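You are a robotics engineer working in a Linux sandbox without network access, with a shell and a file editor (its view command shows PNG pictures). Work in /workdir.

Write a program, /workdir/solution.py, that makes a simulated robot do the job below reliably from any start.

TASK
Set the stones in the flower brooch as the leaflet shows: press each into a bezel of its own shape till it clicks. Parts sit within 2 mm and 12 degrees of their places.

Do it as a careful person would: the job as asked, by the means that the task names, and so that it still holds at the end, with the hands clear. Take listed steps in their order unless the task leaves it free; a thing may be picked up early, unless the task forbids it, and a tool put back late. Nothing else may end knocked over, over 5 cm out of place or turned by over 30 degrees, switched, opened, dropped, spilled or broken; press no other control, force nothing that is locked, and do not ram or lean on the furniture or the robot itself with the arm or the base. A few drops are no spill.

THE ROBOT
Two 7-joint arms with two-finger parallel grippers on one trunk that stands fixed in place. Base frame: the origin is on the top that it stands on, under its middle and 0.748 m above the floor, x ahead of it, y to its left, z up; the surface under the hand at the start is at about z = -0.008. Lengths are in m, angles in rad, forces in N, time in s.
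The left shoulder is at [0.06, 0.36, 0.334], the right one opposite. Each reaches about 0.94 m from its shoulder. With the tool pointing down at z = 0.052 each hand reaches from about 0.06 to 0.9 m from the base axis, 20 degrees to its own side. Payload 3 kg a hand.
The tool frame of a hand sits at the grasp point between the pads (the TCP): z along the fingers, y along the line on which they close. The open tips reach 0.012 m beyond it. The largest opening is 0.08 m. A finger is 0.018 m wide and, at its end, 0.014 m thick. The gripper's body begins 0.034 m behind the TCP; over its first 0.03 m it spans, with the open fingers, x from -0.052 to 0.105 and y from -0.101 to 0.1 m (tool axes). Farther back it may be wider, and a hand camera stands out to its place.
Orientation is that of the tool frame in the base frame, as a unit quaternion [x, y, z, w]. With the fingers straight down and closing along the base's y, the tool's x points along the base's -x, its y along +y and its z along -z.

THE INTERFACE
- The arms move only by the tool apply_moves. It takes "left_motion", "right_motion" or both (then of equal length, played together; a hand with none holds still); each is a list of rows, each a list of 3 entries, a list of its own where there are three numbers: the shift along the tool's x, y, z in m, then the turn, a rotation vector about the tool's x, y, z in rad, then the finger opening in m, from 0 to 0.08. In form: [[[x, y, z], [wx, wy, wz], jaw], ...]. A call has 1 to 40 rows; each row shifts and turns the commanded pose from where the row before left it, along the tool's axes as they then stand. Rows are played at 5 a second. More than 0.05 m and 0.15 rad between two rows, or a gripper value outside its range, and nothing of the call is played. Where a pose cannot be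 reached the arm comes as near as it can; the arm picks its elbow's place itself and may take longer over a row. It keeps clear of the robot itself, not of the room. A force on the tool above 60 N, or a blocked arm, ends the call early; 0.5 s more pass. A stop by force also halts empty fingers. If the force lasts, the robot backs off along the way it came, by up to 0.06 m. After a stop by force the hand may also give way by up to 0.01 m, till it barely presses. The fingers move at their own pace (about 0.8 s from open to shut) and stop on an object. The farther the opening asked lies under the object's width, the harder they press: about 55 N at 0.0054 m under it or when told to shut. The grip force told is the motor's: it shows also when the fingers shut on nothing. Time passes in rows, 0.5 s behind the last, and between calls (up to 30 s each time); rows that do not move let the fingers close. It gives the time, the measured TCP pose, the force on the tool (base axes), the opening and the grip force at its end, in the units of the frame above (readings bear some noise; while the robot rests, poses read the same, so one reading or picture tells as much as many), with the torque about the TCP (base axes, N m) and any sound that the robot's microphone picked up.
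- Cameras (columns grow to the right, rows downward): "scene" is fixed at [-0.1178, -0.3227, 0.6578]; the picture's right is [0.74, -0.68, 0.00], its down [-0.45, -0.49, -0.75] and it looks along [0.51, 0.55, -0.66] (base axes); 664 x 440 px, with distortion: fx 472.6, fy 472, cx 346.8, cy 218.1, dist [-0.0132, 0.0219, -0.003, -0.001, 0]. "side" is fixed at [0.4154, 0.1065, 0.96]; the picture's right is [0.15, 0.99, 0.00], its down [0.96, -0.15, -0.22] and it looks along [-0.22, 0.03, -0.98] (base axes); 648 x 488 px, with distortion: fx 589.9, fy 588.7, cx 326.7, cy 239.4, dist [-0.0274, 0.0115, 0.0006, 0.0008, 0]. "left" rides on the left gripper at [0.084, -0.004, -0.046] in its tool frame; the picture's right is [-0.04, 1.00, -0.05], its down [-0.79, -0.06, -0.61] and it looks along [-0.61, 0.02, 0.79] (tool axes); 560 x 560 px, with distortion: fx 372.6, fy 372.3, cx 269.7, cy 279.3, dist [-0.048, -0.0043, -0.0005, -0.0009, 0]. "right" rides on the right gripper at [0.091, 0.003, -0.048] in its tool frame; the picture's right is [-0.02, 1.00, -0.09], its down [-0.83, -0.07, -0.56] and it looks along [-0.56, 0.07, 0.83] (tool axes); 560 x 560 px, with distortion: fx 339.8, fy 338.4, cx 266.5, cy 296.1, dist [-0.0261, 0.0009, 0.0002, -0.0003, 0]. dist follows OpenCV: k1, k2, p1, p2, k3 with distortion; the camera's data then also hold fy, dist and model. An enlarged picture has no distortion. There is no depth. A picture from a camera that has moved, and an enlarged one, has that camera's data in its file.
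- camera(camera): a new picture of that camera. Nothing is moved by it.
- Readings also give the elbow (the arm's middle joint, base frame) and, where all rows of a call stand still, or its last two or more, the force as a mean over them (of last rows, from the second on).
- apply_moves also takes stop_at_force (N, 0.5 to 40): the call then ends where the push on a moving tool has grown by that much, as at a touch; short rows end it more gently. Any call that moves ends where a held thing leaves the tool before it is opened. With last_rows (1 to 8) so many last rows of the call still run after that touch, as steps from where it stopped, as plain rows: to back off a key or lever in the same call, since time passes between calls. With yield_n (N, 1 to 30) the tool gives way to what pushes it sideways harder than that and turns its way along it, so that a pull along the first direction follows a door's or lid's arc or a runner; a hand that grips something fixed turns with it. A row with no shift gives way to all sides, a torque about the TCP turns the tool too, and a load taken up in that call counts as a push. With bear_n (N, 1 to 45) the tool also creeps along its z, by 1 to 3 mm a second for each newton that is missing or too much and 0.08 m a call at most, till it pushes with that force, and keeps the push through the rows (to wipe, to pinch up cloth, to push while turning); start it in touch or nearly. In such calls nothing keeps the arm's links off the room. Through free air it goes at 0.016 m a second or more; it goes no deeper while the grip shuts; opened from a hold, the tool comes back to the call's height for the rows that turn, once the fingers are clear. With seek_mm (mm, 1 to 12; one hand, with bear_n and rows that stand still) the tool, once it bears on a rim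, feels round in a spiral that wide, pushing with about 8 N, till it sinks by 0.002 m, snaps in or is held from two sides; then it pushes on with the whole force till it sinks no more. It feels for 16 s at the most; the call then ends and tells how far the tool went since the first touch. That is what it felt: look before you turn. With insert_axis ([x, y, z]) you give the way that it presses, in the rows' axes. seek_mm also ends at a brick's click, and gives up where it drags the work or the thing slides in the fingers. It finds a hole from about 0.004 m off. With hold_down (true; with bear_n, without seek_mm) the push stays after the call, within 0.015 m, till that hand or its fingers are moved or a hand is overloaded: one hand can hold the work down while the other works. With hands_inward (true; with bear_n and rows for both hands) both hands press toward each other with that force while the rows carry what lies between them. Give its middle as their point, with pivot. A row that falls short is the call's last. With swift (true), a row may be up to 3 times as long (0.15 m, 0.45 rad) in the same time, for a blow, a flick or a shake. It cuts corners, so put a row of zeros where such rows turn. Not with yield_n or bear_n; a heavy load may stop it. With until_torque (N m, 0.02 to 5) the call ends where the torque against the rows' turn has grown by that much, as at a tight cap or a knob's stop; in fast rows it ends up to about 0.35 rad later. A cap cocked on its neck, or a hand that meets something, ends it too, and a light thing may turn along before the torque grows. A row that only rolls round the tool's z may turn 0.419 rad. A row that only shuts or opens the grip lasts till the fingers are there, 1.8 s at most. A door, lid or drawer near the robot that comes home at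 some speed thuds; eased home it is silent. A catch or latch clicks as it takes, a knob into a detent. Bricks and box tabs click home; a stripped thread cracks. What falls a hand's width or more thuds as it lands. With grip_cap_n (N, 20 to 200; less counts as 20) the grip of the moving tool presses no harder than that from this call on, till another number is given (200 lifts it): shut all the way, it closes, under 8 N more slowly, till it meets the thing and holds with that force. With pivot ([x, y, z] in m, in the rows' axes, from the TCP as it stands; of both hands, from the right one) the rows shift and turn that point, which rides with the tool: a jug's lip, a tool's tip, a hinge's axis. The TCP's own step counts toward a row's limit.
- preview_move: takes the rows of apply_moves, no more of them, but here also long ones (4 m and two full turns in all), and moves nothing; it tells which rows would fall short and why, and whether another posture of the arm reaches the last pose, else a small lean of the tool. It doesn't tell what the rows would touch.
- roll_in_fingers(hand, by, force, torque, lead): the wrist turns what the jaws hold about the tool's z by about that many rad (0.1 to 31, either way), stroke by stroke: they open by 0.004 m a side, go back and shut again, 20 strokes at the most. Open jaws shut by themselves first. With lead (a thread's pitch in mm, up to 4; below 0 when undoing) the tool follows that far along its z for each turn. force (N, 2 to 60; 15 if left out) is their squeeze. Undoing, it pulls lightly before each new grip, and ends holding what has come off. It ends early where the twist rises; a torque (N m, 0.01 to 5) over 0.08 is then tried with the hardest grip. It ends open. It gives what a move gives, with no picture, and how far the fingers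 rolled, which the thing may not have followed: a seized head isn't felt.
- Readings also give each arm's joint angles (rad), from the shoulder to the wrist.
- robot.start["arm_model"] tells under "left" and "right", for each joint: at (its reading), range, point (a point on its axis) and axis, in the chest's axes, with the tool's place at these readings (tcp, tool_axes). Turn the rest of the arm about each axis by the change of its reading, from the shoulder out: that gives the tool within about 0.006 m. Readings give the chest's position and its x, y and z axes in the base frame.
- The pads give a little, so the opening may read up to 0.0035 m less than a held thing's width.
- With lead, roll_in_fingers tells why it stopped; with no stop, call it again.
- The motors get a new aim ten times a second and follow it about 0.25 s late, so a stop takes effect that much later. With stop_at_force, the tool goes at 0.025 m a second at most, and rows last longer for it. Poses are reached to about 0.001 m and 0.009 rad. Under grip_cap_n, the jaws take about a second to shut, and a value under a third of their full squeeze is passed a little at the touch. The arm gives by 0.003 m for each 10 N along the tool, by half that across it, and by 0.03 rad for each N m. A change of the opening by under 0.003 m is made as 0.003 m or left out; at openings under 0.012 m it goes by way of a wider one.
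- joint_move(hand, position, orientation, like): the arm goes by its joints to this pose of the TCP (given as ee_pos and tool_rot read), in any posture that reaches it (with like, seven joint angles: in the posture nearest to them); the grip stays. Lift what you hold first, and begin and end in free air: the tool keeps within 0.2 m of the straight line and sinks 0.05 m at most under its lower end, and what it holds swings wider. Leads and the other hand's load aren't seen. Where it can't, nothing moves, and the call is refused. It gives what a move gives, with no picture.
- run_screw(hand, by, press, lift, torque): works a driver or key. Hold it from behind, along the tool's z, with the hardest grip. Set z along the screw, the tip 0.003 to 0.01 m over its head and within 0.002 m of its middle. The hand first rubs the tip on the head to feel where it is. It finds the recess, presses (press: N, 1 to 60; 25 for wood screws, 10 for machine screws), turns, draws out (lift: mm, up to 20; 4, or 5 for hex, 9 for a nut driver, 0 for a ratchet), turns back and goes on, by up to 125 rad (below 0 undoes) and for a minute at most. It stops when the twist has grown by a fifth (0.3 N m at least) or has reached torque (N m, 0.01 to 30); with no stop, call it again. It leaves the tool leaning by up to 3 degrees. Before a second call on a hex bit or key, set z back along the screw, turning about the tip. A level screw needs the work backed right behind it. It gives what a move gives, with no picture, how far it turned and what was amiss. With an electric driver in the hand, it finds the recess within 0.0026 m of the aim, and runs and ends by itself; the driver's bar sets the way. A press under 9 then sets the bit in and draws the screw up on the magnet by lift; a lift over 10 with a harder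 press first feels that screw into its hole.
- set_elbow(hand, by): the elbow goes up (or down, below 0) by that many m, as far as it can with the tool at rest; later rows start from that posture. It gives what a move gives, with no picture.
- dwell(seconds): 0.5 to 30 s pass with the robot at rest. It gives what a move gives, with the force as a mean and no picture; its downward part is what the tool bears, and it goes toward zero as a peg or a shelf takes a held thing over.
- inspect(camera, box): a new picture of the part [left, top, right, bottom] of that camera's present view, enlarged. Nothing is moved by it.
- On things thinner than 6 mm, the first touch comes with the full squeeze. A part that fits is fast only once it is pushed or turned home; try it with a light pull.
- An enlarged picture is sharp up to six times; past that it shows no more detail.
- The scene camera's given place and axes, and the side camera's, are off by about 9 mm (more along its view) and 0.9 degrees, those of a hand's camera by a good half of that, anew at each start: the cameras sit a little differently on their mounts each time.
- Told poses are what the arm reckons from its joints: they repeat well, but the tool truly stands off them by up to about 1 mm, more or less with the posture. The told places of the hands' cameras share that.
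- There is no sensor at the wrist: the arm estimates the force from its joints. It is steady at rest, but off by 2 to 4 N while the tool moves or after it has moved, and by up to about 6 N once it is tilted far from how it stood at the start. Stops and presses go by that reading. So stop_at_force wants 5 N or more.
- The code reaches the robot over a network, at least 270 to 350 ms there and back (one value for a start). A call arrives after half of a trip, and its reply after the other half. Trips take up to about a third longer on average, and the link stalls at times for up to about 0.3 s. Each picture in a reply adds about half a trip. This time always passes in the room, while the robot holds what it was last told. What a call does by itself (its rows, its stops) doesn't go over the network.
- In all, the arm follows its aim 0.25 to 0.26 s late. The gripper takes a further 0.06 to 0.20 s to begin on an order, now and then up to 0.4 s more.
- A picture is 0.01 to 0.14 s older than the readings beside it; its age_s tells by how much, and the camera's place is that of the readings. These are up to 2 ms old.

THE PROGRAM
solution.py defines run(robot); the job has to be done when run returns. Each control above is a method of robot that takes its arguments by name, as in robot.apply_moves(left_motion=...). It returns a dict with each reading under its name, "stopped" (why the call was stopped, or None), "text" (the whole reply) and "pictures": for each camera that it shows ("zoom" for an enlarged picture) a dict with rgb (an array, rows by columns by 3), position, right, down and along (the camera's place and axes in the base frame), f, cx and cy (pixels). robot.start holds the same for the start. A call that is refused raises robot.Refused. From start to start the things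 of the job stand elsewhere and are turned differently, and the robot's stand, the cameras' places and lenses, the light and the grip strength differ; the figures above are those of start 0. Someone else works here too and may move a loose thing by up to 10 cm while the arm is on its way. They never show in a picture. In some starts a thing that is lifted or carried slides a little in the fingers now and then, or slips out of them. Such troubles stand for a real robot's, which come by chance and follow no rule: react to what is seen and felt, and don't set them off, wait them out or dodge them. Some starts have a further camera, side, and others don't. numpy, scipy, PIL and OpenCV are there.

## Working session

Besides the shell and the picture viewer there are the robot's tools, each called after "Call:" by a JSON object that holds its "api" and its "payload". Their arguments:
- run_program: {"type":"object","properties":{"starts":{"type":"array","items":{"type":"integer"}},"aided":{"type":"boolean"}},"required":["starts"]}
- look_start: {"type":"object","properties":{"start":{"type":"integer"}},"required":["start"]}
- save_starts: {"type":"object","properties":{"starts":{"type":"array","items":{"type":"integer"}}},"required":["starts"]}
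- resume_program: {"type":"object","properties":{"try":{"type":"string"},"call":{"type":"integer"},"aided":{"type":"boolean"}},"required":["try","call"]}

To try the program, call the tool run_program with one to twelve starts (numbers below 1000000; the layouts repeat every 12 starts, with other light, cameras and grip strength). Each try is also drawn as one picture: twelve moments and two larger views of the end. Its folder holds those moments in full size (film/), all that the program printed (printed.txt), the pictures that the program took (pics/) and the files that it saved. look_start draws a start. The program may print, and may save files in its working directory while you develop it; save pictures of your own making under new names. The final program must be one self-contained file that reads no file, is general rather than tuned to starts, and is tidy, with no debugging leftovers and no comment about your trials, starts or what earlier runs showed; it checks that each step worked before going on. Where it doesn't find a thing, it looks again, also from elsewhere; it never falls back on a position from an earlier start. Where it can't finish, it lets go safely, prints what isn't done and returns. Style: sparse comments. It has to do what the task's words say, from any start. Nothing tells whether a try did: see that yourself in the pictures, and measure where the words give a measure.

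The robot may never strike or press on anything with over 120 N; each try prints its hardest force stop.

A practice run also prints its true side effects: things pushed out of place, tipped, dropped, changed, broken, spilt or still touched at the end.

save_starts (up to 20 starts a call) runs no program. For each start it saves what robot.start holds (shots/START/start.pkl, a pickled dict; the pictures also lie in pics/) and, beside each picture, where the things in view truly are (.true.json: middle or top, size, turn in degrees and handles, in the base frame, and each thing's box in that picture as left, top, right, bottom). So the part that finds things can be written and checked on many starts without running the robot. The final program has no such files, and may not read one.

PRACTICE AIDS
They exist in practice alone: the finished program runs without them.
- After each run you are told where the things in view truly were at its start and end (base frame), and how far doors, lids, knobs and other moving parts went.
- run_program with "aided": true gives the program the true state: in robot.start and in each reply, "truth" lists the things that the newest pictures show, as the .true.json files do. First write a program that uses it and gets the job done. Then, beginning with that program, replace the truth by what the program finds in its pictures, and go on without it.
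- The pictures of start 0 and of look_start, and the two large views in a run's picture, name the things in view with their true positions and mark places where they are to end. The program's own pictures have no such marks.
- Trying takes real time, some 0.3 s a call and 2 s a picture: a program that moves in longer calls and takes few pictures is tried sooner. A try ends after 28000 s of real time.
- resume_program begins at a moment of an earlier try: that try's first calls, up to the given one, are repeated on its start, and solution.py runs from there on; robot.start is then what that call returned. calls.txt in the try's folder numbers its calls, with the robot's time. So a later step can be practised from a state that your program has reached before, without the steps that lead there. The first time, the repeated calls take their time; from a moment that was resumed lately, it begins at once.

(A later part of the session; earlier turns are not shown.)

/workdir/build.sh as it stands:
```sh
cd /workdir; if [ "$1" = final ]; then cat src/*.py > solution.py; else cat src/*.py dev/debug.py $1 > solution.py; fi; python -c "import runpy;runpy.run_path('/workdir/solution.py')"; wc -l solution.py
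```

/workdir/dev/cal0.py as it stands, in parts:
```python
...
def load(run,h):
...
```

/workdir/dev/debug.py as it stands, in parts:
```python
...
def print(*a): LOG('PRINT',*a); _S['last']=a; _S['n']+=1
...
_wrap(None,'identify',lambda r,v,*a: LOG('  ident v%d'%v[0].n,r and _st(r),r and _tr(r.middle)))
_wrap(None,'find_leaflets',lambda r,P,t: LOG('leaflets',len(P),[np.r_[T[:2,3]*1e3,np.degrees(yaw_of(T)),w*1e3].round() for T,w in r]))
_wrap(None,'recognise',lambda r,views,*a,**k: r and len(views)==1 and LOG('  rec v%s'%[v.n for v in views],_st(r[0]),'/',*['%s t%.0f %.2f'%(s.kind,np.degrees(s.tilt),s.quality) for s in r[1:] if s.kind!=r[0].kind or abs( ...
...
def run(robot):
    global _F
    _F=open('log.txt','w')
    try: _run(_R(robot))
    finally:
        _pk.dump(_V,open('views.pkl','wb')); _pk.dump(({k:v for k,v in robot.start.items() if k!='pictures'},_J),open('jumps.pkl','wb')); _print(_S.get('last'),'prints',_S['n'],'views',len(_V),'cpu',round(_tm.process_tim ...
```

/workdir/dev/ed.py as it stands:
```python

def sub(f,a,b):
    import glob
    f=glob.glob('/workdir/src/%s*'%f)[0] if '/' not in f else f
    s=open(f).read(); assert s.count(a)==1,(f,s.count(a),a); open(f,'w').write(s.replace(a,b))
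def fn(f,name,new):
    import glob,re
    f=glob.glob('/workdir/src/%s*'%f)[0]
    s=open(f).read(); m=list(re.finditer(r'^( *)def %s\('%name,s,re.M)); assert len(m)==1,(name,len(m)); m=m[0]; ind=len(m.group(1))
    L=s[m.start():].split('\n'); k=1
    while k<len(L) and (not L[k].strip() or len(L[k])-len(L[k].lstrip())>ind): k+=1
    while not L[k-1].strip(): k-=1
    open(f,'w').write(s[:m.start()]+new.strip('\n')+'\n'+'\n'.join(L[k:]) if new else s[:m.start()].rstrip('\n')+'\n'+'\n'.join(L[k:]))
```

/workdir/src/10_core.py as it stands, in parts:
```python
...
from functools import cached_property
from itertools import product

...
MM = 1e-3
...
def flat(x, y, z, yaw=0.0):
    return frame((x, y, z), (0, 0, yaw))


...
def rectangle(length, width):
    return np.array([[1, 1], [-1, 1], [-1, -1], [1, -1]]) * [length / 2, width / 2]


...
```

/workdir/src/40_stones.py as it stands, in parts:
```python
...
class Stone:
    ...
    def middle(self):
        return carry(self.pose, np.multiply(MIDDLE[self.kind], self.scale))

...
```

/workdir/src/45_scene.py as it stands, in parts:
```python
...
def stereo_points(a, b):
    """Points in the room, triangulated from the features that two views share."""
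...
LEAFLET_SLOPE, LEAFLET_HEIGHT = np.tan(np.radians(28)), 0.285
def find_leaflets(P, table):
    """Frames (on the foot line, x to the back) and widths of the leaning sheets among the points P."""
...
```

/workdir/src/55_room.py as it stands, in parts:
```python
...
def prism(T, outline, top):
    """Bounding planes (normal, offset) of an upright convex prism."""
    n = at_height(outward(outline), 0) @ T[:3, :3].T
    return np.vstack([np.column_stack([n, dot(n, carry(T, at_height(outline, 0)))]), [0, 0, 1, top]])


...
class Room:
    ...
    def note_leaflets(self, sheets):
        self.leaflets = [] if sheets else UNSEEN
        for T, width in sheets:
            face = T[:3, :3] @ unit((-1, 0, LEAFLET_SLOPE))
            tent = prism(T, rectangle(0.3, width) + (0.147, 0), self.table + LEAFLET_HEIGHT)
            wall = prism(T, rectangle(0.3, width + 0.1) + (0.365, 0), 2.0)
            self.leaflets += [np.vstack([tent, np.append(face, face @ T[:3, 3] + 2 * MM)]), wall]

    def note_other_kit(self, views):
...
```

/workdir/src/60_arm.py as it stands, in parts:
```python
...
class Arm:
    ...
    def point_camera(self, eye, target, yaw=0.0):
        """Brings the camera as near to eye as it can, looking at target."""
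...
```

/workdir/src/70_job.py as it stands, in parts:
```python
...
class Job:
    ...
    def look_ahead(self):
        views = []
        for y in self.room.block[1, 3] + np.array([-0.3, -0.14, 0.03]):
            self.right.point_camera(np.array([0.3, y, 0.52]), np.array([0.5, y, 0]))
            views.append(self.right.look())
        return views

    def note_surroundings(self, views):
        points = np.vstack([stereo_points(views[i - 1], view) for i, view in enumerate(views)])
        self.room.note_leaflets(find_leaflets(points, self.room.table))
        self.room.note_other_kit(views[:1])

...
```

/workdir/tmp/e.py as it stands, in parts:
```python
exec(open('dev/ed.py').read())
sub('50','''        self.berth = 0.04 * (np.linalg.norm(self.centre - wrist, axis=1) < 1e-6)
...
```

Call:
{"api": "run_program", "payload": {"starts": [71,83], "aided": true}}

```text
start 71: the program ran to its end; ended at 1049 s after 636 calls; force stops 0; side effects: none; picture: runs/028_start71/film.png
truly, at the start (base frame, m): blue petal stone middle [0.303, -0.044, 0.015], turned -75.0 degrees; blue petal stone middle [0.07, 0.053, 0.002], turned -15.0 degrees; blue petal stone middle [0.367, -0.06, 0.015], turned 85.0 degrees; blue petal stone middle [0.284, 0.241, 0.015], turned 29.0 degrees; blue petal stone middle [0.114, 0.197, 0.002], turned -74.0 degrees; green leaf stone middle [0.229, -0.11, 0.015], turned 178.0 degrees; green leaf stone middle [0.338, 0.11, 0.015], turned 50.0 degrees; pink bud stone middle [0.345, 0.083, 0.015], turned 87.0 degrees; pink bud stone middle [0.218, 0.222, 0.015], turned -105.0 degrees; brooch pearl middle [0.303, 0.327, 0.003], turned -127.0 degrees; leaflet middle [0.682, -0.258, 0.129], turned -77.0 degrees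; leaflet middle [0.525, 0.229, 0.129], turned -87.0 degrees; pink tiara crystal middle [0.405, -0.166, 0.012], turned -32.0 degrees; green tiara crystal middle [0.42, -0.211, 0.012], turned -52.0 degrees; round tiara pearl middle [0.378, -0.226, 0.013], turned -72.0 degrees; round tiara pearl middle [0.323, -0.196, 0.013], turned -72.0 degrees
truly, at the end (base frame, m): blue petal stone middle [0.232, 0.13, 0.032], turned -77.0 degrees; blue petal stone middle [0.211, 0.106, 0.032], turned -5.0 degrees; blue petal stone middle [0.259, 0.086, 0.032], turned 138.0 degrees; blue petal stone middle [0.228, 0.078, 0.032], turned 67.0 degrees; blue petal stone middle [0.262, 0.117, 0.032], turned -149.0 degrees; green leaf stone middle [0.27, 0.05, 0.032], turned 153.0 degrees; green leaf stone middle [0.233, 0.041, 0.032], turned 53.0 degrees; pink bud stone middle [0.272, 0.022, 0.032], turned 103.0 degrees; pink bud stone middle [0.244, 0.016, 0.032], turned -138.0 degrees; brooch pearl middle [0.239, 0.103, 0.034], turned 86.0 degrees; leaflet middle [0.682, -0.258, 0.129], turned -77.0 degrees; purple cloth middle [0.292, 0.721, 0.019], its own corners [[0.28, 0.73, -0.003], [0.276, 0.62, 0.008], [0.261, 0.67, 0.052], [0.337, 0.849, -0.003]], 26% lying open; green tiara crystal middle [0.42, -0.211, 0.012], turned -52.0 degrees; round tiara pearl middle [0.378, -0.226, 0.013], turned -72.0 degrees; pink tiara crystal middle [0.405, -0.166, 0.012], turned -32.0 degrees; green tiara crystal middle [0.332, -0.24, 0.012], turned -32.0 degrees
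('all stones are set',) prints 8 views 230 cpu 190

start 83: the program ran to its end; ended at 867 s after 519 calls; force stops 1, the hardest at 60 N; side effects: none; picture: runs/028_start83/film.png
truly, at the start (base frame, m): blue petal stone middle [0.303, -0.044, 0.015], turned -75.0 degrees; blue petal stone middle [0.07, 0.053, 0.002], turned -15.0 degrees; blue petal stone middle [0.367, -0.06, 0.015], turned 85.0 degrees; blue petal stone middle [0.284, 0.241, 0.015], turned 29.0 degrees; blue petal stone middle [0.112, 0.19, 0.002], turned -67.0 degrees; green leaf stone middle [0.229, -0.11, 0.015], turned 178.0 degrees; green leaf stone middle [0.338, 0.11, 0.015], turned 50.0 degrees; pink bud stone middle [0.345, 0.083, 0.015], turned 87.0 degrees; pink bud stone middle [0.218, 0.222, 0.015], turned -105.0 degrees; brooch pearl middle [0.303, 0.327, 0.003], turned -128.0 degrees; leaflet middle [0.682, -0.258, 0.129], turned -77.0 degrees; leaflet middle [0.525, 0.229, 0.129], turned -87.0 degrees; pink tiara crystal middle [0.405, -0.166, 0.012], turned -32.0 degrees; green tiara crystal middle [0.42, -0.211, 0.012], turned -52.0 degrees; round tiara pearl middle [0.378, -0.226, 0.013], turned -72.0 degrees; purple cloth middle [0.292, 0.721, 0.019], its own corners [[0.28, 0.73, -0.003], [0.276, 0.62, 0.008], [0.261, 0.67, 0.052], [0.337, 0.849, -0.003]], 26% lying open
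truly, at the end (base frame, m): blue petal stone middle [0.233, 0.131, 0.032], turned -77.0 degrees; blue petal stone middle [0.228, 0.079, 0.032], turned 67.0 degrees; blue petal stone middle [0.259, 0.086, 0.032], turned 140.0 degrees; blue petal stone middle [0.211, 0.107, 0.032], turned -5.0 degrees; blue petal stone middle [0.262, 0.118, 0.032], turned -148.0 degrees; green leaf stone middle [0.27, 0.05, 0.032], turned 153.0 degrees; green leaf stone middle [0.233, 0.042, 0.032], turned 53.0 degrees; pink bud stone middle [0.271, 0.023, 0.032], turned 132.0 degrees; pink bud stone middle [0.244, 0.017, 0.032], turned -47.0 degrees; brooch pearl middle [0.238, 0.104, 0.034], turned -111.0 degrees; leaflet middle [0.682, -0.258, 0.129], turned -77.0 degrees; purple cloth middle [0.292, 0.721, 0.019], its own corners [[0.28, 0.73, -0.003], [0.276, 0.62, 0.008], [0.261, 0.67, 0.052], [0.337, 0.849, -0.003]], 26% lying open; green tiara crystal middle [0.42, -0.211, 0.012], turned -52.0 degrees; round tiara pearl middle [0.378, -0.226, 0.013], turned -72.0 degrees; pink tiara crystal middle [0.405, -0.166, 0.012], turned -32.0 degrees; green tiara crystal middle [0.332, -0.24, 0.012], turned -32.0 degrees
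('all stones are set',) prints 6 views 146 cpu 120
```

```bash
cd /workdir && sh dev/sm 028; sh dev/lg 028_start83 | grep -n "" | grep -B8 -A10 " ! " | cut -c1-175; echo; sh dev/lg 028_start71 | grep -n "PRINT\|SHOV\|REFUS\|GRASP\| ! " | cut -c1-150
```

```text
== 71 refused 0 relays 6 shoves 1 pushfail 0 surveys 3 stops 2: 1 all stones are set; 1 bud: no bezel is in reach; 1 pearl: the stone is no longer under the hand; 5 petal: no stone shows where one was expected;
== 83 refused 2 relays 5 shoves 1 pushfail 0 surveys 2 stops 2: 1 all stones are set; 1 leaf: no stone shows where one was expected; 1 pearl: a move was cut short; 3 pearl: no stone shows where one was expected;
1: 36 posture off right [ 1.17 0.05 -0.01 2.57 -0.02 0.51 -0.34] [ 0.95 0.05 0.2 2.57 -0.04 0.51 -0.33]
2: 46 pale 0.048 [223. -1. 24.] 
3: 95 ident v48 petal [500.1 411.4 1. ] yaw-22 tilt0 q0.23 
4: 95 PRINT pearl: no stone shows where one was expected
5: 101 ! left the force on the tool passed its limit at 60 N (the readings are from after the stop); the commanded pose is now the measured one None F [-0.4 -1.7 -0.5] at [
6: 101 PRINT pearl: a move was cut short
7: 111 ident v50 petal [445.1 410.2 4.1] yaw-118 tilt89 q0.19 
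8: 111 PRINT pearl: no stone shows where one was expected
9: 133 ident v52 leaf [490.3 416. 6.8] yaw126 tilt0 q0.25 
10: 133 PRINT pearl: no stone shows where one was expected
11: 146 ident v54 petal [112.5 190.6 3.8] yaw-67 tilt89 q0.79 | TRUE [112. 190. 2.] -67.0 90
12: 146 EXAMINED petal [112.5 190.6 3.8] yaw-67 tilt89 q0.79
13: 156 ident v56 pearl [302.9 326.7 3.9] yaw-74 tilt140 q0.77 | TRUE [303. 327. 3.] -128.0 138
14: 156 EXAMINED pearl [302.9 326.7 3.9] yaw-74 tilt140 q0.77
15: 156 GRASP ('right', '[303.4 324.6 16.6] yaw-76 lean-0 roll-0', 'w16.3', False, 'c0.0 sw0') cpu0.4
--
41: 321 ident v70 petal [112.5 190.6 3.7] yaw-67 tilt89 q0.76 | TRUE [112. 190. 2.] -67.0 90
42: 321 EXAMINED petal [112.5 190.6 3.7] yaw-67 tilt89 q0.76
43: 321 GRASP None cpu5.7
44: 344 SHOVED petal [112.5 190.6 3.7] yaw-67 tilt89 q0.76 [114.6 180.3 70.7] yaw103 lean15 roll0 [369.2 729.9 430.2] yaw50 lean0 roll0
45: 357 ident v72 petal [117.2 161.6 3.1] yaw-77 tilt90 q0.61 | TRUE [117. 161. 2.] -77.0 90
46: 357 EXAMINED petal [117.2 161.6 3.1] yaw-77 tilt90 q0.61
47: 357 GRASP ('right', '[115.2 159.2 12.2] yaw28 lean10 roll0', 'w24.2', False, 'c5.8 sw0') cpu0.7
48: 385 fit pick v74 petal [116.7 161.6 3.3] yaw-77 tilt90 q0.86 d(tool) [ 0.4 0.2 -0.3] | TRUE [117. 161. 2.] -77.0 90
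49: 391 ! right F-stop None F [ 0.7 -0.7 1.5] at [114.7 159.5 9.7] w 0.03
50: 395 PICKED w 0.0178 short [-0.5 0. -2.1]
51: 395 SETDOWN [283.5 -87.7 24.8] yaw60 lean-52 roll0 petal [280.2 -91.3 18.8] yaw-55 tilt31 q0.00
52: 415 ident v75 petal [302.5 -42.7 15. ] yaw-75 tilt0 q0.94 | TRUE [303. -44. 15.] -75.0 0
53: 415 EXAMINED petal [302.5 -42.7 15. ] yaw-75 tilt0 q0.94
54: 415 GRASP ('right', '[301.6 -39.1 25.8] yaw105 lean-0 roll0', 'w15.4', True, 'c0.0 sw0') cpu0.1
55: 424 fit pick v77 petal [303.3 -42.9 14.6] yaw-75 tilt1 q0.94 d(tool) [ 0.5 -0.7 0.4] | TRUE [303. -44. 15.] -75.0 0
56: 432 PICKED w 0.0139 short [-0.2 0. -0.3]
57: 436 fit in_fingers v79 petal [231. 132.1 44.6] yaw-77 tilt1 q0.70 d(tool) [ 0.4 -0. 0.2] | TRUE [231. 132. 45.] -77.0 0
58: 436 fit in_fingers v79 petal [230.9 132.8 44.2] yaw-77 tilt0 q0.81 d(tool) [-0.6 0. 0.4] | TRUE [231. 132. 45.] -77.0 0
59: 446 PUSH True [0 0 0][ 0.5 -0.5 4.3] [ 1 -1 0][-0.6 -0.1 5.2] [ 1 -1 2][-0.2 0.7 1.5]! [ 1 0 11][-0.3 0.5 1.3] [ 2 -1 16][0. 0.2 0.4] snap [1 0 2][-0.7 -0.8 0.3]

4: 83 GRASP ('right', '[303.7 325.2 15.1] yaw116 lean10 roll0', 'w16.3', False, 'c0.1 sw0') cpu0.3
6: 92 PRINT pearl: the stone is no longer under the hand
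9: 104 GRASP ('right', '[303.5 324.6 16.9] yaw-71 lean-0 roll-0', 'w16.3', False, 'c0.0 sw0') cpu0.4
15: 145 GRASP ('left', '[279.1 -94.7 27.5] yaw-119 lean-46 roll0', 'w16.3', False, 'c0.5 sw0') cpu0.5
21: 194 GRASP ('right', '[260.7 -68.8 24.9] yaw76 lean-0 roll0', 'w16.2', True, 'c0.0 sw0') cpu0.5
29: 234 GRASP ('right', '[301.7 -39.1 25.8] yaw105 lean-0 roll0', 'w15.4', True, 'c0.0 sw0') cpu0.2
37: 274 GRASP ('right', '[366.2 -65.7 26. ] yaw85 lean-0 roll0', 'w15.4', True, 'c0.0 sw0') cpu0.1
45: 313 GRASP ('right', '[72.1 58. 11.9] yaw60 lean-50 roll-0', 'w23.3', False, 'c1.6 sw0') cpu1.0
51: 353 GRASP ('right', '[288.1 -69.1 25.9] yaw-34 lean-0 roll-0', 'w15.4', True, 'c0.0 sw0') cpu0.2
59: 392 GRASP ('right', '[278.7 238.3 26. ] yaw29 lean-0 roll0', 'w15.4', True, 'c0.0 sw0') cpu0.1
67: 436 GRASP None cpu5.2
68: 462 SHOVED petal [113.9 198.5 3.6] yaw-74 tilt89 q0.84 [111.3 186.4 70.3] yaw103 lean15 roll-0 [370.1 730.1 429.8] yaw50 lean0 roll0
70: 474 PRINT petal: no stone shows where one was expected
73: 537 PRINT petal: no stone shows where one was expected
75: 565 PRINT petal: no stone shows where one was expected
78: 664 PRINT petal: no stone shows where one was expected
81: 694 PRINT petal: no stone shows where one was expected
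84: 720 GRASP ('right', '[125. 170.2 14. ] yaw13 lean-40 roll-0', 'w23.1', False, 'c2.8 sw0') cpu0.6
86: 745 ! right F-stop None F [-0.9 -1.7 0.7] at [124.7 170.7 11.7] w 0.0288
91: 766 GRASP ('right', '[273.4 -63.2 22.6] yaw19 lean-0 roll0', 'w23.2', False, 'c1.5 sw0') cpu0.2
93: 779 ! right F-stop None F [-1.8 -1.5 1.3] at [272.5 -63.2 21.1] w 0.0291
98: 803 GRASP ('right', '[280.3 -63.8 25.8] yaw42 lean-0 roll-0', 'w15.4', True, 'c0.0 sw0') cpu0.1
106: 851 GRASP ('left', '[ 229. -110.2 25.3] yaw178 lean-0 roll0', 'w13.3', True, 'c0.0 sw0') cpu0.4
114: 897 GRASP ('right', '[339.8 111.9 25.6] yaw50 lean-0 roll-0', 'w13.3', True, 'c0.6 sw0') cpu0.1
122: 942 GRASP ('right', '[218.4 222.5 25.7] yaw90 lean-0 roll0', 'w13.6', True, 'c0.0 sw0') cpu0.6
125: 956 PRINT bud: no bezel is in reach
129: 973 GRASP ('right', '[322.8 -65.4 25.8] yaw-30 lean-0 roll-0', 'w13.6', True, 'c0.0 sw0') cpu0.5
137: 1012 GRASP ('right', '[345.2 82.8 25.8] yaw42 lean-0 roll0', 'w13.6', True, 'c0.0 sw0') cpu0.1
143: 1049 PRINT all stones are set
```

```bash
cd /workdir && grep -n "" runs/028_start83/log.txt | grep -v " rec v" | sed -n 1,22p | cut -c1-330; grep -n "pearl" runs/028_start83/log.txt | grep " rec v" | head -5 | cut -c1-200;  grep -n "" runs/028_start83/calls.txt | awk -F'[ :]' '$1>60 && $1<95' | cut -c1-200
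```

```text
1:   10 mount0 [-1.24 -3.21 -5.59] share0.82
2:   18 mount0 [-1.16 -2.66  4.69] share0.80
3:   23 mount [-1.13 -2.82  4.78] [  4.62  -6.14 -13.45] [244.25  77.94  19.  ] s1.0961 share0.88 [0.0502, 0.0502, 0.0201]
4:   32 leaflets 868 [array([436., 195.,   3., 388.]), array([ 590., -267.,   12.,  440.])]
5:   36   posture off right [ 1.17  0.05 -0.01  2.57 -0.02  0.51 -0.34] [ 0.95  0.05  0.2   2.57 -0.04  0.51 -0.33]
6:   42 mount [-1.14 -2.72  4.72] [  5.79  -6.02 -13.34] [243.9   78.49  24.3 ] s1.0853 share0.93 [0.0502, 0.0502, 0.0201]
7:   42 leaflets 868 [array([436., 179.,   3., 357.]), array([ 587., -268.,   12.,  440.])]
33:   46   pale 0.048 [223.  -1.  24.] 
34:   46 SURVEY 1 bud100 lea69 pet95 pet96 lea98 bud94 lea99 pet98 bud58 pet56 lea63 pet99 pea53 pet57
35:   95   ident v48 petal [500.1 411.4   1. ] yaw-22 tilt0 q0.23 
36:   95 PRINT pearl: no stone shows where one was expected
37:  101   ! left the force on the tool passed its limit at 60 N (the readings are from after the stop); the commanded pose is now the measured one None F [-0.4 -1.7 -0.5] at [514.4 514.4 125.8] w 0.0502
38:  101 PRINT pearl: a move was cut short
39:  103   route left 3 0.6
40:  111   ident v50 petal [445.1 410.2   4.1] yaw-118 tilt89 q0.19 
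41:  111 PRINT pearl: no stone shows where one was expected
42:  133   ident v52 leaf [490.3 416.    6.8] yaw126 tilt0 q0.25 
43:  133 PRINT pearl: no stone shows where one was expected
44:  146   ident v54 petal [112.5 190.6   3.8] yaw-67 tilt89 q0.79 | TRUE blue petal stone [112. 190.   2.] -67.0 90
45:  146 EXAMINED petal [112.5 190.6   3.8] yaw-67 tilt89 q0.79
46:  156   ident v56 pearl [302.9 326.7   3.9] yaw-74 tilt140 q0.77 | TRUE brooch pearl [303. 327.   3.] -128.0 138
47:  156 EXAMINED pearl [302.9 326.7   3.9] yaw-74 tilt140 q0.77
10:   46   rec v[25] leaf [445.6 399.6   1.6] yaw71 tilt0 q0.69 / pearl t0 0.61 petal t0 0.59 
11:   46   rec v[26] petal [ 210.6 -131.8   17.4] yaw103 tilt96 q0.58 / bud t89 0.50 pearl t102 0.50 
20:   46   rec v[35] pearl [405.7 -89.9  17.9] yaw13 tilt100 q0.58 / leaf t103 0.52 petal t93 0.40 
21:   46   rec v[36] bud [304.9 326.3   2.8] yaw-162 tilt180 q0.62 / bud t0 0.58 bud t93 0.71 | TRUE brooch pearl [303. 327.   3.] -128.0 138
22:   46   rec v[37] petal [471.  416.3   1.7] yaw-92 tilt0 q0.56 / pearl t0 0.55 leaf t180 0.56 
61:61 79.3 s inspect
62:62 80.5 s inspect
63:63 81.7 s inspect
64:64 83.1 s inspect
65:65 84.0 s inspect
66:66 87.4 s joint_move
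67:67 90.3 s joint_move
68:68 91.8 s apply_moves
69:69 92.4 s inspect
70:70 95.3 s joint_move
71:71 95.7 s inspect
72:72 100.9 s joint_move
73:73 103.2 s joint_move
74:74 103.6 s inspect
75:75 107.7 s joint_move
76:76 109.8 s joint_move
77:77 111.3 s joint_move
78:78 111.7 s inspect
79:79 118.2 s joint_move
80:80 120.5 s joint_move
81:81 123.0 s joint_move
82:82 124.3 s apply_moves
83:83 124.7 s inspect
84:84 127.2 s joint_move
85:85 129.5 s joint_move
86:86 133.1 s joint_move
87:87 133.5 s inspect
88:88 139.9 s joint_move
89:89 142.9 s joint_move
90:90 143.2 s inspect
91:91 146.2 s joint_move
92:92 146.6 s inspect
93:93 151.2 s joint_move
94:94 151.6 s inspect
```

View /workdir/runs/028_start83/film.png

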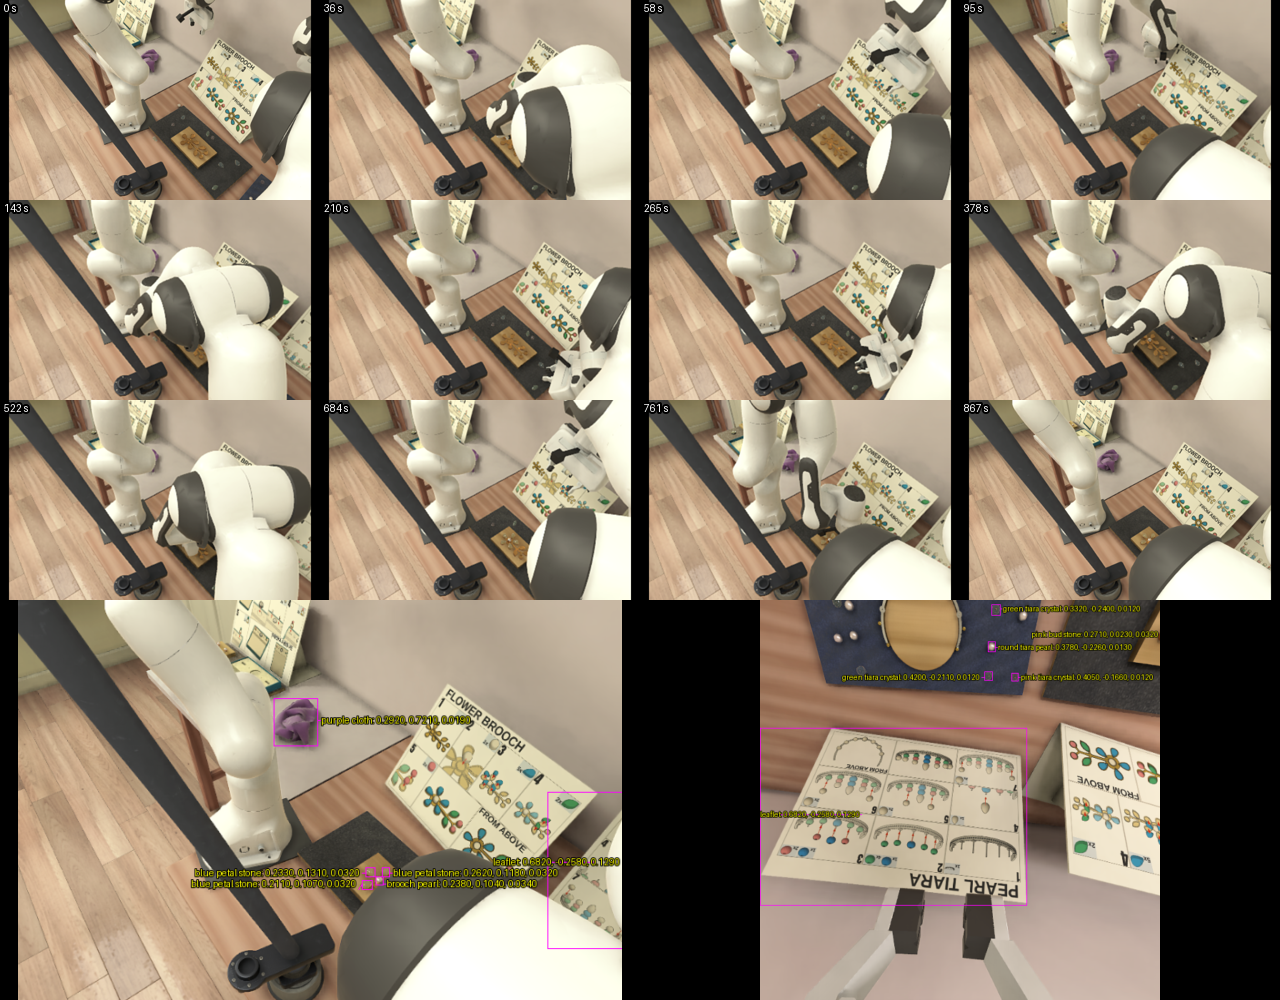

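```bash
cd /workdir && sed -n '/^def stereo_points/,/^def blue_ground/p' src/45_scene.py; python - <<'E'
import json,glob,re,numpy as np
for n in range(12):
    L={}
    for f in glob.glob('/workdir/shots/%d/pics/*.true.json'%n):
        d=json.load(open(f)); d=d if isinstance(d,list) else d.get('things',d)
        for t in d:
            if t['name'] in('leaflet','purple cloth'): L[tuple(t['centre'])]=t
    c=[t for t in L.values() if t['name']!='leaflet']
    print(n,[(t['centre'][:2],t.get('yaw'),t.get('size')) for t in L.values() if t['name']=='leaflet'],c and c[0]['centre'][:2])
    for r in ('026_start%d'%(48+n),'027_start%d'%(60+n)):
        l=[x for x in open('/workdir/runs/%s/log.txt'%r) if 'leaflets' in x][-1]; print('      ',re.sub(r'array|\s+|\.',' ',l[15:]).replace('  ',' '))
E
```

```text
def stereo_points(a, b):
    """Points in the room, triangulated from the features that two views share."""
    sift = cv2.SIFT_create(contrastThreshold=0.02)
    (ka, da), (kb, db) = (sift.detectAndCompute(cv2.cvtColor(v.rgb, cv2.COLOR_RGB2GRAY), v.clear) for v in (a, b))
    if min(len(ka), len(kb)) < 2:
        return np.zeros((0, 3))
    uv = np.reshape([(ka[m.queryIdx].pt, kb[m.trainIdx].pt) for m, n in cv2.BFMatcher().knnMatch(da, db, k=2)
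                     if m.distance < 0.8 * n.distance], (-1, 2, 2))
    P, miss = crossing(a.eye, a.rays(uv[:, 0]), b.eye, b.rays(uv[:, 1]))
    return P[miss < 2.5 * MM]


LEAFLET_SLOPE, LEAFLET_HEIGHT = np.tan(np.radians(28)), 0.285


def find_leaflets(P, table):
    """Frames (on the foot line, x to the back) and widths of the leaning sheets among the points P."""
    P = P[(P[:, 2] > table + 0.03) & (P[:, 2] < table + LEAFLET_HEIGHT) & (P[:, 0] > 0.25)] - table * UP
    sheets = []
    while len(P) > 10 and len(sheets) < 3:
        yaws = np.radians(np.arange(-45, 45, 0.5))
        depth = P @ np.array([np.cos(yaws), np.sin(yaws), np.full(len(yaws), -LEAFLET_SLOPE)])
        votes = np.array([np.convolve(np.histogram(d, 1000, (0, 1))[0], np.hanning(13), "same") for d in depth.T])
        k, foot = np.unravel_index(votes.argmax(), votes.shape)
        off = np.abs(depth[:, k] - (foot + 0.5) * MM)
        along = P @ (-np.sin(yaws[k]), np.cos(yaws[k]), 0)
        run = np.sort(along[off < 5 * MM])
        run = max(np.split(run, np.flatnonzero(np.diff(run) > 0.07) + 1), key=len)
        if len(run) < 10:
            break
        sheets.append((flat(0, 0, table, yaws[k]) @ flat((foot + 0.5) * MM, (run[0] + run[-1]) / 2, 0), np.ptp(run) + 0.05))
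        P = P[(off > 0.02) | (along < run[0] - 0.02) | (along > run[-1] + 0.02)]
    return sheets


def blue_ground(view, mat, z):
0 [([0.579, 0.139], -87.0, [0.429, 0.197, 0.271])] []
       520 [ ([484 , 118 , 3 , 411 ]), ([ 543 , -280 , 8 , 360 ])] 
       918 [ ([485 , 134 , 3 , 454 ]), ([ 545 , -291 , 8 , 376 ])] 
1 [([0.523, 0.131], -96.0, [0.405, 0.186, 0.256]), ([0.56, -0.42], -92.0, [0.405, 0.186, 0.256])] [0.51, 0.686]
       624 [ ([434 , 133 , -6 , 424 ]), ([ 471 , -304 , -2 , 221 ])] 
       732 [ ([437 , 140 , -6 , 426 ]), ([ 468 , -331 , -2 , 278 ])] 
2 [([0.632, 0.162], -85.0, [0.413, 0.189, 0.261]), ([0.656, -0.285], -78.0, [0.413, 0.189, 0.261])] []
       568 [ ([534 , 162 , 6 , 459 ]), ([ 547 , -196 , 12 , 224 ]), ([ 579 , -380 , 14 , 198 ])] 
       1065 [ ([541 , 155 , 4 , 437 ]), ([ 556 , -267 , 12 , 366 ])] 
3 [([0.572, 0.078], -93.0, [0.429, 0.197, 0.271]), ([0.603, -0.365], -94.0, [0.429, 0.197, 0.271])] [0.519, 0.686]
       705 [ ([478 , 92 , -3 , 477 ]), ([ 516 , -270 , -2 , 267 ])] 
       489 [ ([479 , 73 , -4 , 438 ]), ([ 509 , -321 , -6 , 387 ])] 
4 [([0.606, 0.185], -96.0, [0.41, 0.188, 0.259]), ([0.599, -0.361], -95.0, [0.41, 0.188, 0.259])] []
       589 [ ([516 , 197 , -6 , 432 ]), ([ 511 , -286 , -5 , 296 ])] 
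       668 [ ([514 , 188 , -6 , 435 ]), ([ 508 , -305 , -5 , 336 ])] 
5 [([0.596, -0.207], -103.0, [0.427, 0.196, 0.27]), ([0.675, 0.282], -107.0, [0.427, 0.196, 0.27])] []
       415 [ ([572 , 260 , -18 , 356 ]), ([ 514 , -130 , -16 , 366 ]), ([630 , 474 , -12 , 95 ])] 
       746 [ ([585 , 314 , -16 , 446 ]), ([521 , -97 , -12 , 272 ])] 
6 [([0.653, 0.286], -96.0, [0.429, 0.197, 0.271]), ([0.636, -0.202], -90.0, [0.429, 0.197, 0.271])] []
       649 [ ([556 , 295 , -6 , 459 ]), ([ 536 , -146 , -0 , 352 ])] 
       877 [ ([558 , 304 , -6 , 475 ]), ([ 539 , -130 , 0 , 310 ])] 
7 [([0.631, -0.336], -89.0, [0.416, 0.191, 0.263]), ([0.611, 0.101], -86.0, [0.416, 0.191, 0.263])] [0.453, 0.703]
       714 [ ([527 , -17 , 4 , 663 ]), ([ 536 , -390 , -1 , 144 ])] 
       789 [ ([528 , -87 , 2 , 814 ])] 
8 [([0.55, 0.17], -88.0, [0.407, 0.187, 0.257])] [0.462, 0.72]
       553 [ ([461 , 151 , 2 , 415 ]), ([ 475 , -278 , -5 , 302 ])] 
       782 [ ([462 , 174 , 2 , 448 ]), ([ 474 , -306 , -4 , 347 ])] 
9 [([0.622, 0.094], -99.0, [0.429, 0.197, 0.271])] []
       733 [ ([517 , 39 , -9 , 596 ]), ([ 479 , -327 , -6 , 182 ])] 
       482 [ ([517 , 45 , -9 , 584 ]), ([ 479 , -336 , -2 , 221 ])] 
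10 [([0.569, -0.153], -108.0, [0.429, 0.197, 0.271])] []
       872 [ ([612 , 350 , -12 , 462 ]), ([494 , -68 , -18 , 347 ])] 
       627 [ ([603 , 303 , -14 , 350 ]), ([493 , -70 , -18 , 351 ])] 
11 [([0.682, -0.258], -77.0, [0.422, 0.193, 0.266]), ([0.525, 0.229], -87.0, [0.422, 0.193, 0.266])] []
       610 [ ([436 , 159 , 4 , 328 ]), ([ 590 , -290 , 12 , 469 ])] 
       757 [ ([435 , 196 , 4 , 394 ]), ([ 585 , -268 , 12 , 468 ])] 
```

```bash
cd /workdir && sh dev/lg 028_start71 66 92 | cut -c1-150; sh dev/lg 028_start71 120 127 | cut -c1-150; grep "  block" runs/028_start71/log.txt | awk '{print $1,$3,$4,$5,$6,$7}' | tr '\n' ';' | cut -c1-900; python dev/rv.py 028_start71 78 79 $(grep "ident" runs/028_start71/log.txt | awk '$1>700 && $1<725 {print substr($3,2), substr($3,2)+1}')
```

```text
 436 EXAMINED petal [113.9 198.5 3.6] yaw-74 tilt89 q0.84
 436 GRASP None cpu5.2
 462 SHOVED petal [113.9 198.5 3.6] yaw-74 tilt89 q0.84 [111.3 186.4 70.3] yaw103 lean15 roll-0 [370.1 730.1 429.8] yaw50 lean0 roll0
 474 ident v81 petal [122.9 171.1 3.2] yaw-76 tilt91 q0.47 | TRUE [121. 169. 2.] -77.0 90
 474 PRINT petal: no stone shows where one was expected
 497 pale 0.046 [225. -2. 24.] 
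 537 ident v114 petal [444.2 432.3 1.9] yaw-119 tilt180 q0.24 
 537 PRINT petal: no stone shows where one was expected
 565 ident v116 petal [435.3 373. 11.1] yaw-125 tilt106 q0.29 
 565 PRINT petal: no stone shows where one was expected
 589 pale 0.070 [231. 44. 29.] 
 664 ident v192 leaf [231.5 39.8 32.5] yaw74 tilt0 q0.35 
 664 PRINT petal: no stone shows where one was expected
 679 posture off right [ 1.58 -0.05 -0.27 2.79 -0.07 0.41 -1.41] [ 1.35 -0.05 -0.03 2.79 -0.04 0.41 -1.44]
 694 ident v194 leaf [ -4.5 -66. -1.1] yaw46 tilt0 q0.18 
 694 PRINT petal: no stone shows where one was expected
 720 ident v196 petal [121.3 170.4 3.4] yaw-77 tilt89 q0.68 | TRUE [121. 169. 2.] -77.0 90
 720 EXAMINED petal [121.3 170.4 3.4] yaw-77 tilt89 q0.68
 720 GRASP ('right', '[125. 170.2 14. ] yaw13 lean-40 roll-0', 'w23.1', False, 'c2.8 sw0') cpu0.6
 738 fit pick v198 petal [121.4 170.4 3.4] yaw-77 tilt89 q0.76 d(tool) [-0.1 0.1 -0. ] | TRUE [121. 169. 2.] -77.0 90
 745 ! right F-stop None F [-0.9 -1.7 0.7] at [124.7 170.7 11.7] w 0.0288
 748 PICKED w 0.0211 short [ 1.3 0. -1.9]
 748 SETDOWN [277.9 -60.6 25.5] yaw20 lean-42 roll0 petal [274.2 -60.9 17.3] yaw-71 tilt87 q0.00
 766 ident v199 petal [274.8 -61.6 16.7] yaw-71 tilt92 q0.72 | TRUE [274. -62. 15.] -70.0 90
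 766 EXAMINED petal [274.8 -61.6 16.7] yaw-71 tilt92 q0.72
 766 GRASP ('right', '[273.4 -63.2 22.6] yaw19 lean-0 roll0', 'w23.2', False, 'c1.5 sw0') cpu0.2
 774 fit pick v201 petal [273.7 -61.5 16.6] yaw-70 tilt91 q0.91 d(tool) [1. 0.4 0.1] | TRUE [274. -62. 15.] -70.0 90
 942 ident v217 bud [218.4 222.5 14.8] yaw15 tilt0 q1.00 | TRUE [219. 223. 15.] -105.0 0
 942 EXAMINED bud [218.4 222.5 14.8] yaw15 tilt0 q1.00
 942 GRASP ('right', '[218.4 222.5 25.7] yaw90 lean-0 roll0', 'w13.6', True, 'c0.0 sw0') cpu0.6
 948 fit pick v219 bud [218.8 222.1 15. ] yaw16 tilt0 q0.94 d(tool) [ 0.5 -0.4 -0.2] | TRUE [219. 223. 15.] -105.0 0
 956 PICKED w 0.0124 short [ 0.5 0. -1. ]
 956 PRINT bud: no bezel is in reach
 956 SETDOWN [323.7 -64.6 25.4] yaw60 lean-4 roll0 bud [323. -65.6 15.5] yaw-15 tilt4 q0.00
 973 ident v220 bud [322.8 -65.4 14.9] yaw15 tilt0 q1.00 | TRUE [323. -65. 15.] -135.0 0
```

View /workdir/tmp/a.png

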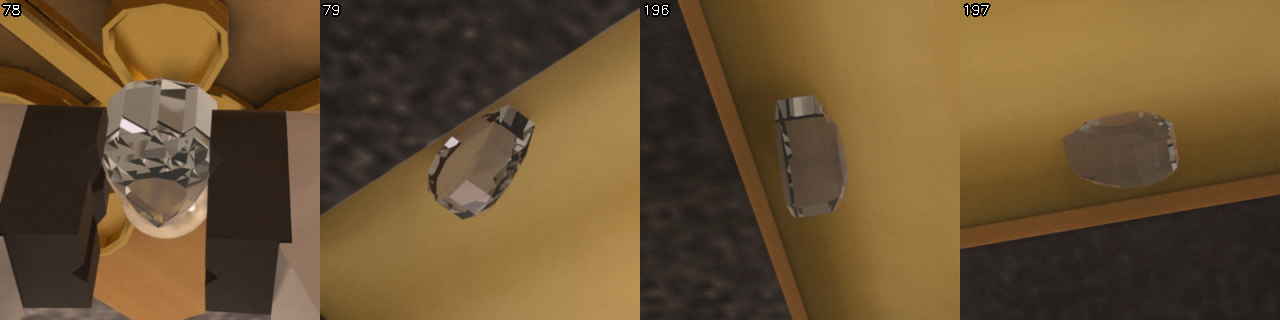

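```bash
cd /workdir && echo false; grep -h "ident" runs/02[1678]_*/log.txt | grep -v TRUE | grep -o "q0\.[0-9]*" | sort | tr '\n' ' '; echo; echo true; grep -h "ident" runs/02[1678]_*/log.txt | grep TRUE | grep -o " q0\.[0-9]*" | sort | head -12 | tr '\n' ' '; echo
python - <<'E'
exec(open('dev/ed.py').read())
sub('70','for y in self.room.block[1, 3] + np.array([-0.3, -0.14, 0.03]):','for y in self.room.block[1, 3] + np.array([-0.3, -0.14, 0.02, 0.18]):')
sub('70','self.right.point_camera(np.array([0.3, y, 0.52]), np.array([0.5, y, 0]))','self.right.point_camera(np.array([0.3, y, 0.52]), np.array([0.5, y, 0]))')
sub('70','points = np.vstack([stereo_points(views[i - 1], view) for i, view in enumerate(views)])','points = np.vstack([stereo_points(*pair) for pair in combinations(views, 2)])')
sub('10','from itertools import product','from itertools import combinations, product')
sub('45','LEAFLET_SLOPE, LEAFLET_HEIGHT = np.tan(np.radians(28)), 0.285','LEAFLET_SLOPE, LEAFLET_HEIGHT, LEAFLET_WIDTH = np.tan(np.radians(28)), 0.285, 0.42')
sub('45','''        sheets.append((flat(0, 0, table, yaws[k]) @ flat((foot + 0.5) * MM, (run[0] + run[-1]) / 2, 0), np.ptp(run) + 0.05))
''','''        T = flat(0, 0, table, yaws[k]) @ flat((foot + 0.5) * MM, (run[0] + run[-1]) / 2, 0)
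        unseen = max(0.0, LEAFLET_WIDTH - np.ptp(run))
        sheets.append((T @ flat(0, np.sign(T[1, 3] - middle) * unseen / 2, 0), np.ptp(run) + unseen + 0.05))
''')
sub('45','''def find_leaflets(P, table):
    """Frames (on the foot line, x to the back) and widths of the leaning sheets among the points P."""''','''def find_leaflets(P, table, middle):
    """Frames (on the foot line, x to the back) and widths of the leaning sheets among the points P, seen round y = middle."""''')
sub('70','find_leaflets(points, self.room.table))','find_leaflets(points, self.room.table, self.room.block[1, 3] - 0.17))')
sub('55','''            wall = prism(T, rectangle(0.3, width + 0.1) + (0.365, 0), 2.0)
            self.leaflets += [np.vstack([tent, np.append(face, face @ T[:3, 3] + 2 * MM)]), wall]
''','''            self.leaflets.append(np.vstack([tent, np.append(face, face @ T[:3, 3] + 2 * MM)]))
            for side in (1, -1):
                # The wall behind the sheet may come forward on either side.
                wall = T @ flat(0.19, side * width / 2, 0, side * 0.26)
                self.leaflets.append(np.append(wall[:3, 0], wall[:3, 0] @ wall[:3, 3])[None])
''')
E
grep -n "find_leaflets" dev/debug.py; sed -i 's/lambda r,P,t: LOG/lambda r,P,*a: LOG/' dev/debug.py; python dev/rv.py 028_start83 8 9 10 48; python -c "
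import pickle;print([(i,r['by']) for i,r in enumerate(pickle.load(open('/workdir/runs/028_start83/views.pkl','rb')))][:16])"
```

```text
false
q0.13 q0.16 q0.16 q0.17 q0.17 q0.18 q0.18 q0.18 q0.19 q0.19 q0.21 q0.23 q0.23 q0.24 q0.25 q0.26 q0.29 q0.29 q0.35 
true
 q0.17  q0.47  q0.53  q0.59  q0.60  q0.61  q0.64  q0.64  q0.65  q0.65  q0.65  q0.66 
41:_wrap(None,'find_leaflets',lambda r,P,t: LOG('leaflets',len(P),[np.r_[T[:2,3]*1e3,np.degrees(yaw_of(T)),w*1e3].round() for T,w in r]))
[(0, 'look_at_fingers'), (1, 'look_at_fingers'), (2, 'look_at_fingers'), (3, 'look_at_fingers'), (4, 'look_at_fingers'), (5, 'look_at_fingers'), (6, 'find_block'), (7, 'prepare'), (8, 'look_ahead'), (9, 'look_ahead'), (10, 'look_ahead'), (11, 'prepare'), (12, 'prepare'), (13, 'survey'), (14, 'survey'), (15, 'survey')]
```

View /workdir/tmp/a.png

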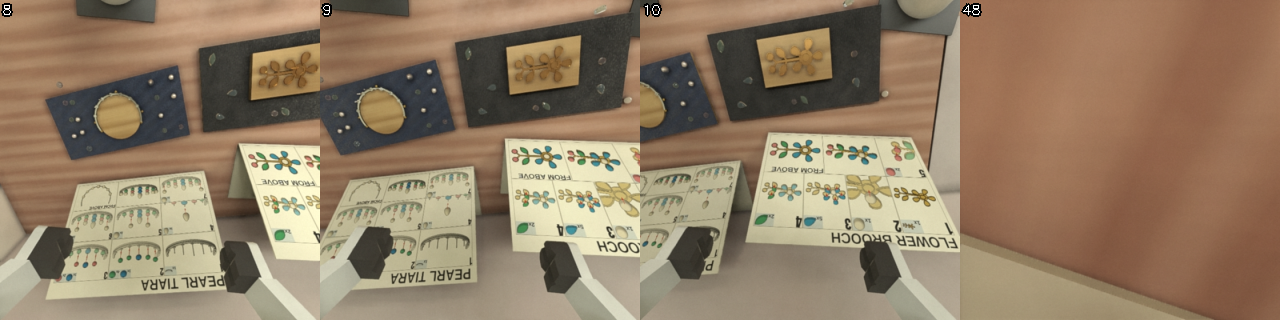

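```bash
cd /workdir && grep -n "0.02, 0.18\|combinations\|find_leaflets" src/*.py | cut -c1-190; sed -n '/def note_leaflets/,/def note_other_kit/p' src/55_room.py; sed -n '/def examine/,/def choose_grasp/p' src/70_job.py; sh build.sh
```

```text
src/10_core.py:4:from itertools import combinations, product
src/45_scene.py:109:def find_leaflets(P, table, middle):
src/70_job.py:61:        for y in self.room.block[1, 3] + np.array([-0.3, -0.14, 0.02, 0.18]):
src/70_job.py:67:        points = np.vstack([stereo_points(*pair) for pair in combinations(views, 2)])
src/70_job.py:68:        self.room.note_leaflets(find_leaflets(points, self.room.table, self.room.block[1, 3] - 0.17))
    def note_leaflets(self, sheets):
        self.leaflets = [] if sheets else UNSEEN
        for T, width in sheets:
            face = T[:3, :3] @ unit((-1, 0, LEAFLET_SLOPE))
            tent = prism(T, rectangle(0.3, width) + (0.147, 0), self.table + LEAFLET_HEIGHT)
            self.leaflets.append(np.vstack([tent, np.append(face, face @ T[:3, 3] + 2 * MM)]))
            for side in (1, -1):
                # The wall behind the sheet may come forward on either side.
                wall = T @ flat(0.19, side * width / 2, 0, side * 0.26)
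                self.leaflets.append(np.append(wall[:3, 0], wall[:3, 0] @ wall[:3, 3])[None])

    def note_other_kit(self, views):
    def examine(self, stone, kind):
        """Finds the stone's kind and pose from two close views."""
        room, views = self.room, []
        try:
            for _ in range(2):
                arm, T = self.viewpoint(stone, views)
                arm.travel(T)
                arm.grip(0.05)
                views.append(arm.look(stone.middle, 0.032))
        except Setback:
            stone.tries += 1
            if stone.trust > SURE:
                raise
        room.loose.remove(stone)
        seen = identify(views, np.append(stone.middle[:2], stone.bottom), kind, room) if len(views) == 2 else None
        if not seen or seen.quality < 0.5:
            self.letdowns.append(stone.middle)
            self.stale = stone.trust > SURE
            raise Setback("no stone shows where one was expected")
        seen.tries = stone.tries
        room.note_stone(seen, CHECKED)
        return seen

    def choose_grasp(self, stone, due):
1809 solution.py
```

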